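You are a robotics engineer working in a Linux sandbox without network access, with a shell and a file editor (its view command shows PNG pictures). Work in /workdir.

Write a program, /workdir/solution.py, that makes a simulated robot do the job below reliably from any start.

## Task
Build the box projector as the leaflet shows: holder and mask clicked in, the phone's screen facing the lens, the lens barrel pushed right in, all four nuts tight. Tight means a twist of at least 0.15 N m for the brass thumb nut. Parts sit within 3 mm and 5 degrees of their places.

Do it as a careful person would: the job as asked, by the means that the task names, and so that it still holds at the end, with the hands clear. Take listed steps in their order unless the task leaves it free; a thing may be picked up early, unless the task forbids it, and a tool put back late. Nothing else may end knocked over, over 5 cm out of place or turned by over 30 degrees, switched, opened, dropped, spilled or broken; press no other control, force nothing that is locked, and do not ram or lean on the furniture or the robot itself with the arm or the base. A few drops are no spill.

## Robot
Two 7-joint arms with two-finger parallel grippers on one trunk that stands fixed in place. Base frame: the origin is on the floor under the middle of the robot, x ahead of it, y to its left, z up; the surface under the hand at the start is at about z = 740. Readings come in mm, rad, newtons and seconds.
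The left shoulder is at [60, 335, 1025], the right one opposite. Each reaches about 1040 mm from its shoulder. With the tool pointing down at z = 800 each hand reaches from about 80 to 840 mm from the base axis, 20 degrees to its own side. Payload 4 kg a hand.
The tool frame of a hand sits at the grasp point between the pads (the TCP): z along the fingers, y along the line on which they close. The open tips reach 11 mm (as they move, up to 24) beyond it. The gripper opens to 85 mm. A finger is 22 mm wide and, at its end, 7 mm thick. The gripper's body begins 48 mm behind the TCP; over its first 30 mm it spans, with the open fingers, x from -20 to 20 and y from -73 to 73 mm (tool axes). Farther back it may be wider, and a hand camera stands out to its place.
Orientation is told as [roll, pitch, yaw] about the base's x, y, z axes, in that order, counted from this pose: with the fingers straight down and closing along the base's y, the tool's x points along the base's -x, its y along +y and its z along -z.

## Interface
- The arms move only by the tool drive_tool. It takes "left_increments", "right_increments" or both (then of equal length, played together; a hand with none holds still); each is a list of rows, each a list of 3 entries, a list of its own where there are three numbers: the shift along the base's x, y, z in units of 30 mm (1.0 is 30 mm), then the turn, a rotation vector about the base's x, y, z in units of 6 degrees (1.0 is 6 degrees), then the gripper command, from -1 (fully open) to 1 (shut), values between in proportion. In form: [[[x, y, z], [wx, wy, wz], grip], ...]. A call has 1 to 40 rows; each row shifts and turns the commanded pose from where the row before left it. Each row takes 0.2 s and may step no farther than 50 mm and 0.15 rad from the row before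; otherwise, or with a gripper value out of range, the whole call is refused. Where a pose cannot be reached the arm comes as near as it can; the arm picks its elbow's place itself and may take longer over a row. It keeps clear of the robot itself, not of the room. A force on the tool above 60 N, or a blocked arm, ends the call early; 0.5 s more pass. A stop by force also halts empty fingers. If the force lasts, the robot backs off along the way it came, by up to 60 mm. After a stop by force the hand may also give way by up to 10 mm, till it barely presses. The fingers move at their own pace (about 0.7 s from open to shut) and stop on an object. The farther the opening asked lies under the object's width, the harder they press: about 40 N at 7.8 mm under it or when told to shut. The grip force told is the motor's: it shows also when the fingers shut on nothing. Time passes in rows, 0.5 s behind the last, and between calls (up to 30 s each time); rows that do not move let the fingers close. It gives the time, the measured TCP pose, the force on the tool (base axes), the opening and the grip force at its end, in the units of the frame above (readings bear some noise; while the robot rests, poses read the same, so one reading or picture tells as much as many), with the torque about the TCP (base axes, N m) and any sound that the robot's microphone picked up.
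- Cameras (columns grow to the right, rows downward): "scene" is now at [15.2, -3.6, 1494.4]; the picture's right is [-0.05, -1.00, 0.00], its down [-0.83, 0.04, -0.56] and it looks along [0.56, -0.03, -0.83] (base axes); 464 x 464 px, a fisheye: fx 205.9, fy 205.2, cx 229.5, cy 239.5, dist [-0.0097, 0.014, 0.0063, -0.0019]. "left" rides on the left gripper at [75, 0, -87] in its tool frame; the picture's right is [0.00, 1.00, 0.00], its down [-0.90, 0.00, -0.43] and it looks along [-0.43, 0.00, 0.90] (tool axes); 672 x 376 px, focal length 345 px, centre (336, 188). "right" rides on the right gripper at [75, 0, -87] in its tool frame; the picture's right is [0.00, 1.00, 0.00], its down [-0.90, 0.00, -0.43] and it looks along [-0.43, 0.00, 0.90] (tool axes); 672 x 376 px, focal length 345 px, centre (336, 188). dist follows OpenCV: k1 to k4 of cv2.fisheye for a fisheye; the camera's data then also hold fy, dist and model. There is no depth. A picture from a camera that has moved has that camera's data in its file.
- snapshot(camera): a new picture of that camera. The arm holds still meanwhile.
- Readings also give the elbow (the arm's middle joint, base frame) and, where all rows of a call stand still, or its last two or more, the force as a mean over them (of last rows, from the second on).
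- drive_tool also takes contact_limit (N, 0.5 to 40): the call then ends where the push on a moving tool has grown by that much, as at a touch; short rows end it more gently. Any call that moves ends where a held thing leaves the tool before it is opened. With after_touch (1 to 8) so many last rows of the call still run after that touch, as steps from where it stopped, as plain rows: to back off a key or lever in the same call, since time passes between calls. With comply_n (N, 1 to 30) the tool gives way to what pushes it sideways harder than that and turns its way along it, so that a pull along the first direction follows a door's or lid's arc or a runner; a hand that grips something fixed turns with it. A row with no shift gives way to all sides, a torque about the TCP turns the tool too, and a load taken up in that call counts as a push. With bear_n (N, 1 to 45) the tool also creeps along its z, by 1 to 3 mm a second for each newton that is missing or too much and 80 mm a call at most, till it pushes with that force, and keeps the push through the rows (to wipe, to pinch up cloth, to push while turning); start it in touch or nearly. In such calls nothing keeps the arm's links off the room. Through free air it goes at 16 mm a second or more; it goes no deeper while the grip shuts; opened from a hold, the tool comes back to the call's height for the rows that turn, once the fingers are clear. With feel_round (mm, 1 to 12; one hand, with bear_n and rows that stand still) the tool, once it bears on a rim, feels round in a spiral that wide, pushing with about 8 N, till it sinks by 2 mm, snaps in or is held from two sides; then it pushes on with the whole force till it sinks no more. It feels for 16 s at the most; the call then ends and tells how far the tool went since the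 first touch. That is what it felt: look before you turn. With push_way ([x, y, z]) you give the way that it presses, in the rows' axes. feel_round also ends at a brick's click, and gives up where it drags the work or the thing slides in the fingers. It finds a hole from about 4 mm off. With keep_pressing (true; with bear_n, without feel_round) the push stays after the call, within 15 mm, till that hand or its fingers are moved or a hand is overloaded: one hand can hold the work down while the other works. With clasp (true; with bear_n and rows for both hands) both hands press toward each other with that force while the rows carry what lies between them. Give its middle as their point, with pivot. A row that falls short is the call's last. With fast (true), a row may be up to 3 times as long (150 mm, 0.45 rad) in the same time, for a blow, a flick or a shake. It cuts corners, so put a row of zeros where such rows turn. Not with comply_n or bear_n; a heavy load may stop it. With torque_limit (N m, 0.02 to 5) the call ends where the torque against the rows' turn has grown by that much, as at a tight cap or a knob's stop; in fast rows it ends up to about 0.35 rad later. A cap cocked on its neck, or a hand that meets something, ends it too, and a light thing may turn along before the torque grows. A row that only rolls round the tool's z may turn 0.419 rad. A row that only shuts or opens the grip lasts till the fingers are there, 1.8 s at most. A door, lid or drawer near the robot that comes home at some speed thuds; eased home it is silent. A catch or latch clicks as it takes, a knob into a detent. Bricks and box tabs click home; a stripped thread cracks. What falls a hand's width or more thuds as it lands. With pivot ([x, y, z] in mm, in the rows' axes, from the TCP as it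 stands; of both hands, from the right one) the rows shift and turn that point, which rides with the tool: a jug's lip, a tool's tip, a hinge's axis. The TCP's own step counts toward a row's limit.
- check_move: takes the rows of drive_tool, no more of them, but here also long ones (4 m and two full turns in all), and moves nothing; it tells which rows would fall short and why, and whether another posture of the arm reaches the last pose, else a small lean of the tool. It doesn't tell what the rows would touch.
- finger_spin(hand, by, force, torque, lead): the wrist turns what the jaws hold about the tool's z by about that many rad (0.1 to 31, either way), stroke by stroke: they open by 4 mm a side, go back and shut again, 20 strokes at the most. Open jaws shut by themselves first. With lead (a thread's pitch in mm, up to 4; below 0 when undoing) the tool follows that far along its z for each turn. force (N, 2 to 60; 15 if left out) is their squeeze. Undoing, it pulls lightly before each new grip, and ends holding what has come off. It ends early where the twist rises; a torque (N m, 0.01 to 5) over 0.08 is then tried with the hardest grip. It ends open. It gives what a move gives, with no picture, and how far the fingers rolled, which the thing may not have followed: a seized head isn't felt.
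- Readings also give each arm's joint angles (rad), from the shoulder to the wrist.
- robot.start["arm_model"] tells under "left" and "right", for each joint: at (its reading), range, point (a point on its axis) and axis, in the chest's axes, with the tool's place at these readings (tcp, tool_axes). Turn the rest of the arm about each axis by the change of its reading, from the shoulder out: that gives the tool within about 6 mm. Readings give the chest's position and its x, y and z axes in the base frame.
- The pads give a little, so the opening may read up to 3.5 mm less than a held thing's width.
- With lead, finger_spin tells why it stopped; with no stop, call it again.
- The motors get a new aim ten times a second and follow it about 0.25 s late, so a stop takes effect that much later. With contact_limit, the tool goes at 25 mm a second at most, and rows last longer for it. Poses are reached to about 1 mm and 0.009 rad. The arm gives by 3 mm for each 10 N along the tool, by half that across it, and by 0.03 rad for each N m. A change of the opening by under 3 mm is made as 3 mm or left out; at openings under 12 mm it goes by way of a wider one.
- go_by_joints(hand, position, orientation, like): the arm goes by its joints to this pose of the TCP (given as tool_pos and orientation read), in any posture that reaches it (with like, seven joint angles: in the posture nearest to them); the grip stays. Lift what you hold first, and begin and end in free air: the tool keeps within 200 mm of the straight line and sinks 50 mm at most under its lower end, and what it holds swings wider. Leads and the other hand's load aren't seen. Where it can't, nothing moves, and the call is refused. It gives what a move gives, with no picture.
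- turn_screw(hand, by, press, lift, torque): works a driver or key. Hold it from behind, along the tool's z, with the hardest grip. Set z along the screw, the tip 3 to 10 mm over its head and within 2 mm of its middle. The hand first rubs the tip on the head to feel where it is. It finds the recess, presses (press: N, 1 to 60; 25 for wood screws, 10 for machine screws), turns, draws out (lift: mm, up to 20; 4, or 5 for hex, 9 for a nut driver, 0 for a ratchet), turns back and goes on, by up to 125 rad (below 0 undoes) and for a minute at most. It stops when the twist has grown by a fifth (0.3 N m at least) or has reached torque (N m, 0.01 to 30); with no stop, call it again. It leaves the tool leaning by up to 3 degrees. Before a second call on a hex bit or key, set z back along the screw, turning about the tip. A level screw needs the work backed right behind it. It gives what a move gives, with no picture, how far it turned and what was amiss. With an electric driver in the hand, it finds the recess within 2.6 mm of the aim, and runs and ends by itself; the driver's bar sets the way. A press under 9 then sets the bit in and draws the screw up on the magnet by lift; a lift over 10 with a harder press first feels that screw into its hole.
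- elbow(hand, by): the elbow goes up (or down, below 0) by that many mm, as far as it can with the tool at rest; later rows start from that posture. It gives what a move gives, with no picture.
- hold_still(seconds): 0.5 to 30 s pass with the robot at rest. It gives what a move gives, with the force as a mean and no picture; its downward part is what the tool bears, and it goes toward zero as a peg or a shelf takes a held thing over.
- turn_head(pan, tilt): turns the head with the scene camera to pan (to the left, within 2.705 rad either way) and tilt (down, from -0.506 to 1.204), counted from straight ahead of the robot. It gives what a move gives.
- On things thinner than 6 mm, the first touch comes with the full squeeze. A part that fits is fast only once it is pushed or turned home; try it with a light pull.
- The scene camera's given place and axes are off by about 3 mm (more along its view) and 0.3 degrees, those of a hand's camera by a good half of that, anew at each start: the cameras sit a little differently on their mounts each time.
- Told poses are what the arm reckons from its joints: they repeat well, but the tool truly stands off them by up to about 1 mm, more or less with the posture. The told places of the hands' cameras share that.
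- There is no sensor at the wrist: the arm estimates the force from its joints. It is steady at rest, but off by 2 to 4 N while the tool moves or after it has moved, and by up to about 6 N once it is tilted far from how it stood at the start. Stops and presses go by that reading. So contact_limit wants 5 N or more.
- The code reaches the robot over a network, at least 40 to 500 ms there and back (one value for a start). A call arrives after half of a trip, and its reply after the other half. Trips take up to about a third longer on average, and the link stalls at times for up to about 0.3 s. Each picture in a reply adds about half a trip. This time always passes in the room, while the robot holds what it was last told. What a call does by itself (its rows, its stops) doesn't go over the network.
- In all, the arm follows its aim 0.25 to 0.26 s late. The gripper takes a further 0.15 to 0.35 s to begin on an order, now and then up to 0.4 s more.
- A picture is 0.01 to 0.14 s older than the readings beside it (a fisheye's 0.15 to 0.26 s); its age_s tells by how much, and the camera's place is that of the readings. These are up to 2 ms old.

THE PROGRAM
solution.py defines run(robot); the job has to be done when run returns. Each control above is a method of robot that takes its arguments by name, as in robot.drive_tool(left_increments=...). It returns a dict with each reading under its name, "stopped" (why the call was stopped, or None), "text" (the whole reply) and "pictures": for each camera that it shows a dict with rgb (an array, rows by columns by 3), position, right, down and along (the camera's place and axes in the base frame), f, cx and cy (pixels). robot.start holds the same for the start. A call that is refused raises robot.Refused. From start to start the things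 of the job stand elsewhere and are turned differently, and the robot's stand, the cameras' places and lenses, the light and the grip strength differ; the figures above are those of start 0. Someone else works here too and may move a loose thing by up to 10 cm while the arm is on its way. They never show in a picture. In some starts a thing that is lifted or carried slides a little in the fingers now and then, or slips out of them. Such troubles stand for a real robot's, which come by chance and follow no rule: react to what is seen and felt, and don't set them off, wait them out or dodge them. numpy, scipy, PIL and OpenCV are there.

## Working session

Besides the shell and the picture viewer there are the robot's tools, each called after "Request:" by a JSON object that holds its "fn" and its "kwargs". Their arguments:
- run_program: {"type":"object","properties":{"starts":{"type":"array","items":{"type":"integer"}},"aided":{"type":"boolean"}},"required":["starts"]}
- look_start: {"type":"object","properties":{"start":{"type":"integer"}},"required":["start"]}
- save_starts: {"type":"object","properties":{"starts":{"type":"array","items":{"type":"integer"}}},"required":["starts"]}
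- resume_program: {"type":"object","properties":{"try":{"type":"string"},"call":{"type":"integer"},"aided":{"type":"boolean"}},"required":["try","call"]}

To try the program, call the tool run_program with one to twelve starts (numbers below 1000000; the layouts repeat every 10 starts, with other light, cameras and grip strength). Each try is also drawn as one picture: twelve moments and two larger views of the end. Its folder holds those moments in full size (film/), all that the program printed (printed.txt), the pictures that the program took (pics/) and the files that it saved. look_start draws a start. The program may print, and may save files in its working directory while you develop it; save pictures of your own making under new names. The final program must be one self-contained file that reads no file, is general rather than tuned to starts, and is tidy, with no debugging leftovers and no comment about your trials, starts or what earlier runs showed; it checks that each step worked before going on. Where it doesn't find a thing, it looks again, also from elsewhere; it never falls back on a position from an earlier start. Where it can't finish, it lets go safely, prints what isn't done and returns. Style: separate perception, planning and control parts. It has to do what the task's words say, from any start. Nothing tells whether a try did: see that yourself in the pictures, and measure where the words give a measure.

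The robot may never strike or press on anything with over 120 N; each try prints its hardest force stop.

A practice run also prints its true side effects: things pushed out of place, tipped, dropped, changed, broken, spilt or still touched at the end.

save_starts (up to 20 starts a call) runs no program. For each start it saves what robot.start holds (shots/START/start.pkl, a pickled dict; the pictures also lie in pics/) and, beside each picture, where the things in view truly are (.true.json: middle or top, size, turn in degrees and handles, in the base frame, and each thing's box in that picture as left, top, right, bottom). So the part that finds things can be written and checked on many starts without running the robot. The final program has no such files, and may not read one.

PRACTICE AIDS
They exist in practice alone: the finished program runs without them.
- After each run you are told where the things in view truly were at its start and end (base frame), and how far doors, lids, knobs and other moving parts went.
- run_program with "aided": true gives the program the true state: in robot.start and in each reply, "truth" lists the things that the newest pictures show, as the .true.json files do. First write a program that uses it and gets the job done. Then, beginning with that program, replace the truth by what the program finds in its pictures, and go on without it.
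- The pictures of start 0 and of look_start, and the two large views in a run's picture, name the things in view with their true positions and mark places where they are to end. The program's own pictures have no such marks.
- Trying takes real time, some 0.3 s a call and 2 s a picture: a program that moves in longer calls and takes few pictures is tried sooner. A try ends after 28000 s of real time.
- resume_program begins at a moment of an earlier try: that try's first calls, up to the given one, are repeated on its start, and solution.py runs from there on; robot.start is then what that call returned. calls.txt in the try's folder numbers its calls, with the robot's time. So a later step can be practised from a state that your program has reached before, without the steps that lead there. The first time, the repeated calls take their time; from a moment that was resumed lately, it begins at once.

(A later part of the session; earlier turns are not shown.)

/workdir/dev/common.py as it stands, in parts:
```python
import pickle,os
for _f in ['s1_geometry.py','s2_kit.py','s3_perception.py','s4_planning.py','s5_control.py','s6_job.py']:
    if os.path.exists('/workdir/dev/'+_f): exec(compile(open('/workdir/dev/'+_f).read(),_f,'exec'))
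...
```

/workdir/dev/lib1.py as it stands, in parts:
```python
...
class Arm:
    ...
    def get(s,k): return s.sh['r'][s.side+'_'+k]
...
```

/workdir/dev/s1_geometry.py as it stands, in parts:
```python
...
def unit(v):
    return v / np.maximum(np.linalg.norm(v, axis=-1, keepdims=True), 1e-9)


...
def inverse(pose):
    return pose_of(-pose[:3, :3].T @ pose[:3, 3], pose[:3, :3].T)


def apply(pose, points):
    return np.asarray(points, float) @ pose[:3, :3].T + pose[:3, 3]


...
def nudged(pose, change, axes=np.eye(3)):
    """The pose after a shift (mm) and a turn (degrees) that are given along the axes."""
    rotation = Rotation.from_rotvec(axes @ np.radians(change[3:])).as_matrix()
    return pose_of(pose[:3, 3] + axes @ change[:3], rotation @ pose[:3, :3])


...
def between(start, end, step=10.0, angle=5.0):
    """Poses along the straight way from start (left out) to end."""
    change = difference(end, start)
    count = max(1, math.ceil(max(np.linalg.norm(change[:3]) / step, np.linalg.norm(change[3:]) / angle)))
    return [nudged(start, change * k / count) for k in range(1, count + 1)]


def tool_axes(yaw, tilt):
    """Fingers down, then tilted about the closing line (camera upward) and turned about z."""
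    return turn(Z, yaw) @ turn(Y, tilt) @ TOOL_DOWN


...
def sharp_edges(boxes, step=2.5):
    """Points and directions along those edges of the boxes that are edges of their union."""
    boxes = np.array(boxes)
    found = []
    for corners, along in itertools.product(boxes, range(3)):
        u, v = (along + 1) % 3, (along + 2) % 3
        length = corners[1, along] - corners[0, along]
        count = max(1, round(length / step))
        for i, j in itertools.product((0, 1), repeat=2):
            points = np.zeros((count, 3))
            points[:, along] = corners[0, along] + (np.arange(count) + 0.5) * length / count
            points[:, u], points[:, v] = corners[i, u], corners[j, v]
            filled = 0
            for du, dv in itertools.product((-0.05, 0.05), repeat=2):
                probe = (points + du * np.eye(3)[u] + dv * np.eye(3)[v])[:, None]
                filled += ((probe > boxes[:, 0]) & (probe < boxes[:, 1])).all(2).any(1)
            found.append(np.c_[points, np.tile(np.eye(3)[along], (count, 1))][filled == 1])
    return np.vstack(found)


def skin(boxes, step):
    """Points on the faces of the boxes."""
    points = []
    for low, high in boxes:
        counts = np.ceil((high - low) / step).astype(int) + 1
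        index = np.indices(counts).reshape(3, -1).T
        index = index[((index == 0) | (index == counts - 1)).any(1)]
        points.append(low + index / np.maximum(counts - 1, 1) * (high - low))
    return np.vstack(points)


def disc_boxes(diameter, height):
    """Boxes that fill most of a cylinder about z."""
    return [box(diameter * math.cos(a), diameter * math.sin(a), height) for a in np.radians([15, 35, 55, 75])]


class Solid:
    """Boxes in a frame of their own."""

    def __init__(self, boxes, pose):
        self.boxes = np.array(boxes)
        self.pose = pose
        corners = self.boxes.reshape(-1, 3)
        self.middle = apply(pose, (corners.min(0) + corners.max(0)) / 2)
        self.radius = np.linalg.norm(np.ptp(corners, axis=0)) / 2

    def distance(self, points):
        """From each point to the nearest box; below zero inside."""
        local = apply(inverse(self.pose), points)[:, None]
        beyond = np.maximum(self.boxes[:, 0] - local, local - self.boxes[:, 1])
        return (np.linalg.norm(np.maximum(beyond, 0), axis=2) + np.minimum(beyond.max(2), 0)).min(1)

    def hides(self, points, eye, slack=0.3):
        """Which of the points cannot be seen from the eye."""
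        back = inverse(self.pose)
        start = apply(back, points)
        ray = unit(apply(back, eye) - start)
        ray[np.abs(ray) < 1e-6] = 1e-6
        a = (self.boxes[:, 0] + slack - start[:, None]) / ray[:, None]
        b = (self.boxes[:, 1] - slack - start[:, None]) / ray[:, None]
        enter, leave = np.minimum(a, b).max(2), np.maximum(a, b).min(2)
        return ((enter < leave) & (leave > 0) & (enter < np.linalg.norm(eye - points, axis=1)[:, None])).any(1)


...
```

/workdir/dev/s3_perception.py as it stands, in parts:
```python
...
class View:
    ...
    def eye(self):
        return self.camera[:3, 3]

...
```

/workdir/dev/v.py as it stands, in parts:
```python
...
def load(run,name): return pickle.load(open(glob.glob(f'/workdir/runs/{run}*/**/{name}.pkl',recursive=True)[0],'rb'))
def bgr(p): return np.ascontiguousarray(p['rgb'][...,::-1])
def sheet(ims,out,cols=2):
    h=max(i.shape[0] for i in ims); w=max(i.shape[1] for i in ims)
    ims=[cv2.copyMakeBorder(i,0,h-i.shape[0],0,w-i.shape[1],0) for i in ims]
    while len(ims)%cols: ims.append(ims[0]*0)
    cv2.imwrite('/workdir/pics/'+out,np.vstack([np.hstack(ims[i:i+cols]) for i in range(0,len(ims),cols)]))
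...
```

View /workdir/pics/a.png

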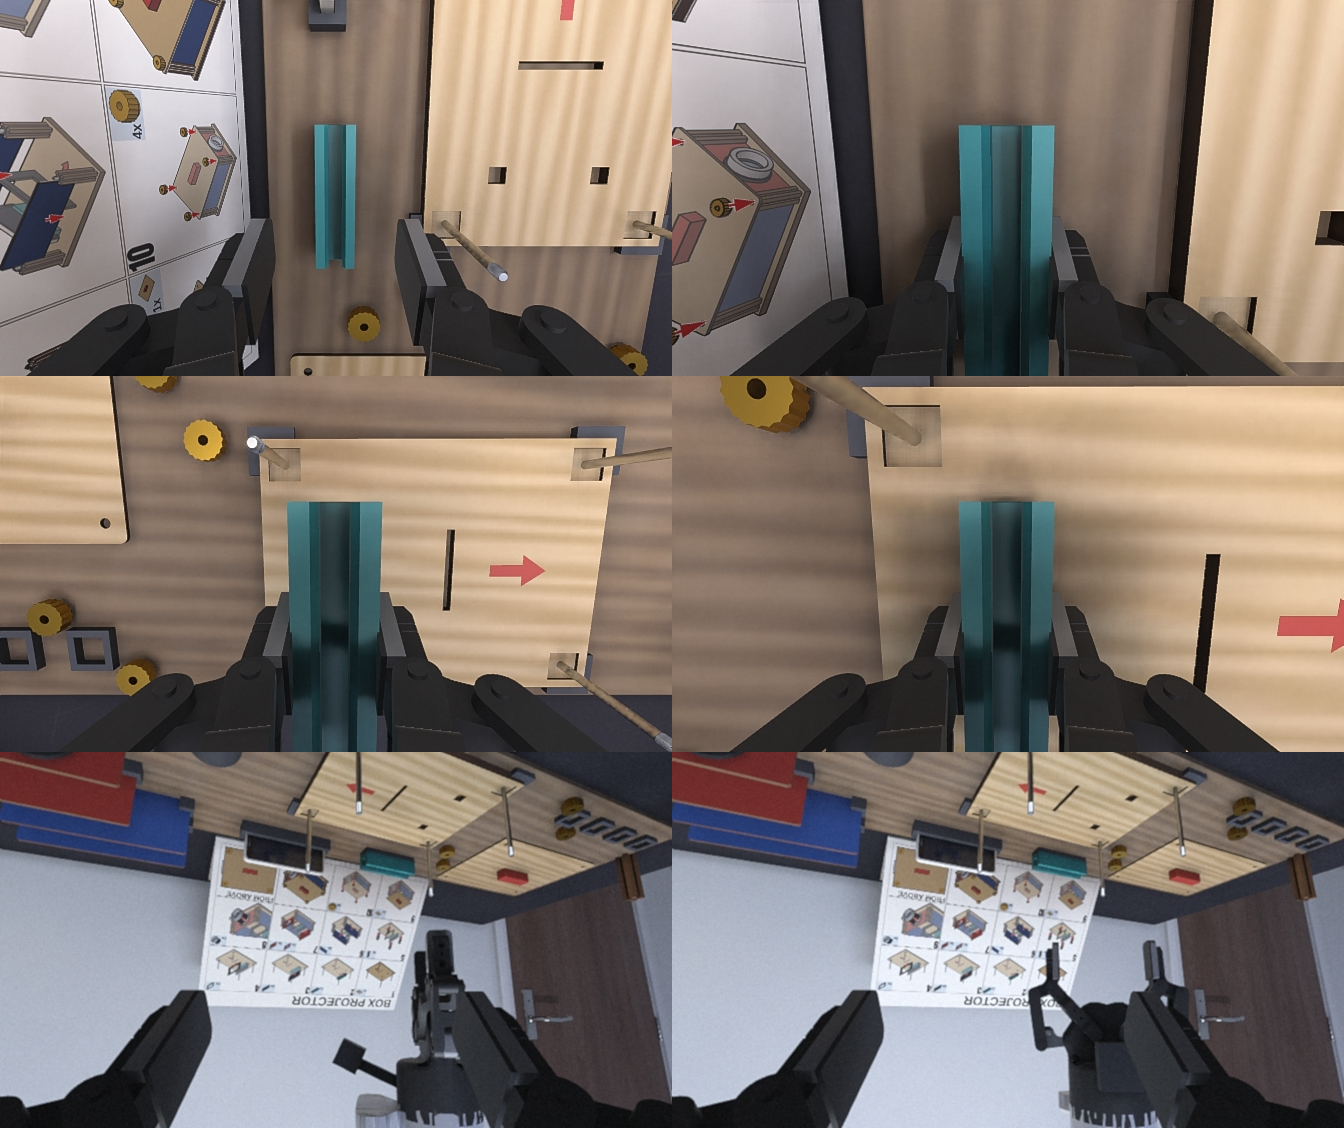

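Request:
{"fn": "save_starts", "kwargs": {"starts": [16,26,36,18,28,14,10,20]}}

```text
shots/16: start.pkl, pics/000_scene.true.json, pics/000_right.true.json, pics/000_left.true.json
shots/26: start.pkl, pics/000_scene.true.json, pics/000_right.true.json, pics/000_left.true.json
shots/36: start.pkl, pics/000_scene.true.json, pics/000_right.true.json, pics/000_left.true.json
shots/18: start.pkl, pics/000_scene.true.json, pics/000_right.true.json, pics/000_left.true.json
shots/28: start.pkl, pics/000_scene.true.json, pics/000_right.true.json, pics/000_left.true.json
shots/14: start.pkl, pics/000_scene.true.json, pics/000_right.true.json, pics/000_left.true.json
shots/10: start.pkl, pics/000_scene.true.json, pics/000_right.true.json, pics/000_left.true.json
shots/20: start.pkl, pics/000_scene.true.json, pics/000_right.true.json, pics/000_left.true.json
```

```bash
cd /workdir/dev; python3 - <<'E'
import json,pickle
for s in [6,16,26,36,8,18,28,4,14,0,10,20]:
    t=json.load(open(f'../shots/{s}/pics/000_scene.true.json'))
    if isinstance(t,dict): t=t.get('things') or list(t.values())[0]
    d=pickle.load(open(f'../shots/{s}/start.pkl','rb'))
    print(s,[(x['name'][:5],[int(c) for c in x['centre']],int(x['yaw'])) for x in t if any(k in x['name'] for k in ['white phone','holder','lid','post'])], d['right_tool_pos'], d['chest position'])
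E
```

```text
6 [('white', [765, -100, 778], 179), ('groov', [450, 401, 750], 101), ('groov', [601, 296, 789], -32), ('groov', [462, 289, 780], 83), ('groov', [405, 164, 780], 143), ('proje', [712, 327, 761], -90), ('teal ', [760, 80, 765], 0)] [512.4, -361.4, 996.3] [0.1, -0.0, 1024.8]
16 [('white', [765, -100, 778], 179), ('groov', [450, 401, 750], 101), ('groov', [601, 296, 789], -32), ('groov', [462, 289, 780], 83), ('groov', [405, 164, 780], 143), ('proje', [712, 327, 761], -90), ('teal ', [760, 80, 765], 0)] [504.3, -285.5, 1008.1] [-0.1, 0.0, 1024.9]
26 [('white', [765, -100, 778], 179), ('groov', [450, 401, 750], 102), ('groov', [601, 296, 789], -32), ('groov', [462, 289, 780], 83), ('groov', [405, 165, 780], 144), ('proje', [712, 327, 761], -90), ('teal ', [760, 80, 765], 0)] [535.4, -353.4, 1024.0] [0.0, -0.1, 1024.7]
36 [('white', [765, -100, 778], 179), ('groov', [450, 401, 750], 102), ('groov', [601, 296, 789], -32), ('groov', [462, 289, 780], 83), ('groov', [405, 165, 780], 144), ('proje', [712, 327, 761], -90), ('teal ', [760, 80, 765], 0)] [453.5, -299.7, 1056.5] [0.1, 0.0, 1024.8]
8 [('white', [765, 50, 778], 180), ('groov', [461, 459, 780], 14), ('groov', [591, 525, 789], 54), ('groov', [591, 573, 789], -173), ('groov', [454, 415, 750], 94), ('proje', [712, 477, 761], -90), ('teal ', [804, 264, 762], -169)] [447.0, -107.9, 1090.6] [-0.1, -0.1, 1024.8]
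18 [('white', [765, 50, 778], 180), ('groov', [461, 459, 780], 14), ('groov', [591, 525, 789], 54), ('groov', [591, 573, 789], -173), ('groov', [454, 415, 750], 94), ('proje', [712, 477, 761], -90), ('teal ', [804, 264, 762], -169)] [448.7, -100.1, 1094.2] [0.0, 0.1, 1024.9]
28 [('white', [765, 50, 778], 180), ('groov', [461, 459, 780], 14), ('groov', [591, 525, 789], 54), ('groov', [591, 573, 789], -173), ('groov', [454, 415, 750], 94), ('proje', [712, 477, 761], -90), ('teal ', [804, 264, 762], -169)] [453.9, -74.0, 1074.1] [-0.1, 0.0, 1024.6]
4 [('white', [715, -50, 778], 179), ('groov', [414, 498, 780], -14), ('groov', [402, 378, 750], 103), ('groov', [441, 398, 780], -78), ('groov', [329, 266, 780], 111), ('proje', [662, 377, 761], -90), ('teal ', [741, 91, 764], 1)] [483.7, -248.4, 1038.5] [-0.0, 0.0, 1024.8]
14 [('white', [715, -50, 778], 179), ('groov', [414, 498, 780], -14), ('groov', [402, 378, 750], 103), ('groov', [441, 398, 780], -78), ('groov', [329, 266, 780], 111), ('proje', [662, 377, 761], -90), ('teal ', [741, 91, 764], 1)] [507.8, -192.7, 1038.0] [0.0, 0.1, 1024.9]
0 [('white', [715, -50, 778], 180), ('groov', [394, 454, 750], -84), ('groov', [410, 411, 780], 63), ('groov', [539, 504, 789], 108), ('groov', [342, 140, 780], 80), ('proje', [662, 377, 761], -90), ('teal ', [710, 130, 765], 0)] [485.7, -245.1, 1067.1] [0.1, -0.1, 1024.7]
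10 [('white', [715, -50, 778], 180), ('groov', [394, 454, 750], -84), ('groov', [410, 411, 780], 63), ('groov', [539, 504, 789], 108), ('groov', [342, 140, 780], 80), ('proje', [662, 377, 761], -90), ('teal ', [710, 130, 765], 0)] [436.9, -144.2, 1062.0] [-0.1, -0.0, 1024.8]
20 [('white', [715, -50, 778], 180), ('groov', [394, 454, 750], -84), ('groov', [410, 410, 780], 63), ('groov', [539, 504, 789], 108), ('groov', [342, 140, 780], 80), ('proje', [662, 377, 761], -90), ('teal ', [710, 130, 765], 0)] [496.5, -222.2, 1059.3] [0.1, -0.2, 1024.8]
```

```bash
cd /workdir/dev; python3 - <<'E'
import re
s=open('s1_geometry.py').read()
a=s.index('def skin('); b=s.index('def disc_boxes')
s=s[:a]+s[b:]
a=s.index('class Solid:'); b=s.index('    def hides(')
s=s[:a]+'''def corners_of(boxes):
    picks = np.array(list(itertools.product((0, 1), repeat=3)))
    return np.asarray(boxes)[:, picks, np.arange(3)].reshape(-1, 3)


def parting(offsets, axes, halves, other_halves):
    """The gaps of pairs of boxes along the turned boxes' axes and across pairs of edges."""
    own = axes.transpose(0, 2, 1)
    crossed = np.cross(np.eye(3)[None, :, None], own[:, None]).reshape(-1, 9, 3)
    lines = np.concatenate([own, crossed], 1)
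    length = np.linalg.norm(lines, axis=2)
    gap = (np.abs(lines @ offsets[..., None]) - np.abs(lines) @ other_halves[..., None]
           - np.abs(lines @ axes) @ halves[..., None])[..., 0]
    return np.where(length > 0.01, gap / np.maximum(length, 0.01), -np.inf).max(1)


class Solid:
    """Boxes in a frame of their own."""

    def __init__(self, boxes, pose):
        self.boxes = np.array(boxes)
        self.pose = pose
        self.back = inverse(pose)
        self.centres = self.boxes.mean(1)
        self.halves = (self.boxes[:, 1] - self.boxes[:, 0]) / 2
        low, high = self.boxes[:, 0].min(0), self.boxes[:, 1].max(0)
        self.middle, self.extent = (low + high) / 2, (high - low) / 2

    def corners(self, pose=np.eye(4)):
        return apply(pose @ self.pose, corners_of(self.boxes))

    def gap(self, other, ways, enough=25.0):
        """The least gap to the other solid while this one is carried through the poses; below 0 in overlap."""
        local = other.back @ ways @ self.pose
        axes, places = local[:, :3, :3], local[:, :3, 3]
        rough = np.abs(axes @ self.middle + places - other.middle) - np.abs(axes) @ self.extent - other.extent
        near = rough.max(1) < enough
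        if not near.any():
            return enough
        axes, places = axes[near], places[near]
        turned_over = axes.transpose(0, 2, 1)
        offsets = (self.centres @ turned_over + places[:, None])[:, :, None] - other.centres
        gaps = (np.abs(offsets) - (self.halves @ np.abs(turned_over))[:, :, None] - other.halves).max(3)
        k, m, n = np.nonzero(gaps < enough)
        if len(k) == 0:
            return enough
        finer = parting(offsets[k, m, n], axes[k], self.halves[m], other.halves[n])
        return min(enough, np.maximum(gaps[k, m, n], finer).min())

'''+s[b:]
s=s.replace('''        back = inverse(self.pose)
        start = apply(back, points)
        ray = unit(apply(back, eye) - start)''','''        start = apply(self.back, points)
        ray = unit(apply(self.back, eye) - start)''')
s=s.replace('''def tool_axes(''','''def along(poses, step=10.0, angle=5.0):
    """Poses along the straight ways from one pose to the next."""
    return np.array([poses[0], *(p for a, b in zip(poses, poses[1:]) for p in between(a, b, step, angle))])


def tool_axes(''')
s=s.replace('''    count = max(1, math.ceil(max(np.linalg.norm(change[:3]) / step, np.linalg.norm(change[3:]) / angle)))
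    return [nudged(start, change * k / count) for k in range(1, count + 1)]''','''    count = max(1, math.ceil(max(np.linalg.norm(change[:3]) / step, np.linalg.norm(change[3:]) / angle)))
    changes = np.arange(1, count + 1)[:, None] / count * change
    poses = np.tile(start, (count, 1, 1))
    poses[:, :3, 3] += changes[:, :3]
    poses[:, :3, :3] = Rotation.from_rotvec(np.radians(changes[:, 3:])).as_matrix() @ start[:3, :3]
    return list(poses)''')
s=s.replace("for corners, along in itertools.product(boxes, range(3)):\n        u, v = (along + 1) % 3, (along + 2) % 3\n        length = corners[1, along] - corners[0, along]","for corners, w in itertools.product(boxes, range(3)):\n        u, v = (w + 1) % 3, (w + 2) % 3\n        length = corners[1, w] - corners[0, w]")
s=s.replace("points[:, along] = corners[0, along]","points[:, w] = corners[0, w]").replace("np.eye(3)[along], (count","np.eye(3)[w], (count")
open('s1_geometry.py','w').write(s)
E
cat > t3.py <<'E'
from common import *
ims=[]
for n in ['nut_front','nut_top','phone_front','phone_top','barrel_side','lenspanel_front','mask_front','holder_front']:
    im=bgr(load('004_start0',n)); ims.append(cv2.resize(im[40:290,150:522],None,fx=1.8,fy=1.8,interpolation=cv2.INTER_CUBIC))
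sheet(ims,'a.png',2)
E
python3 t3.py
```

```text
(no output)
```

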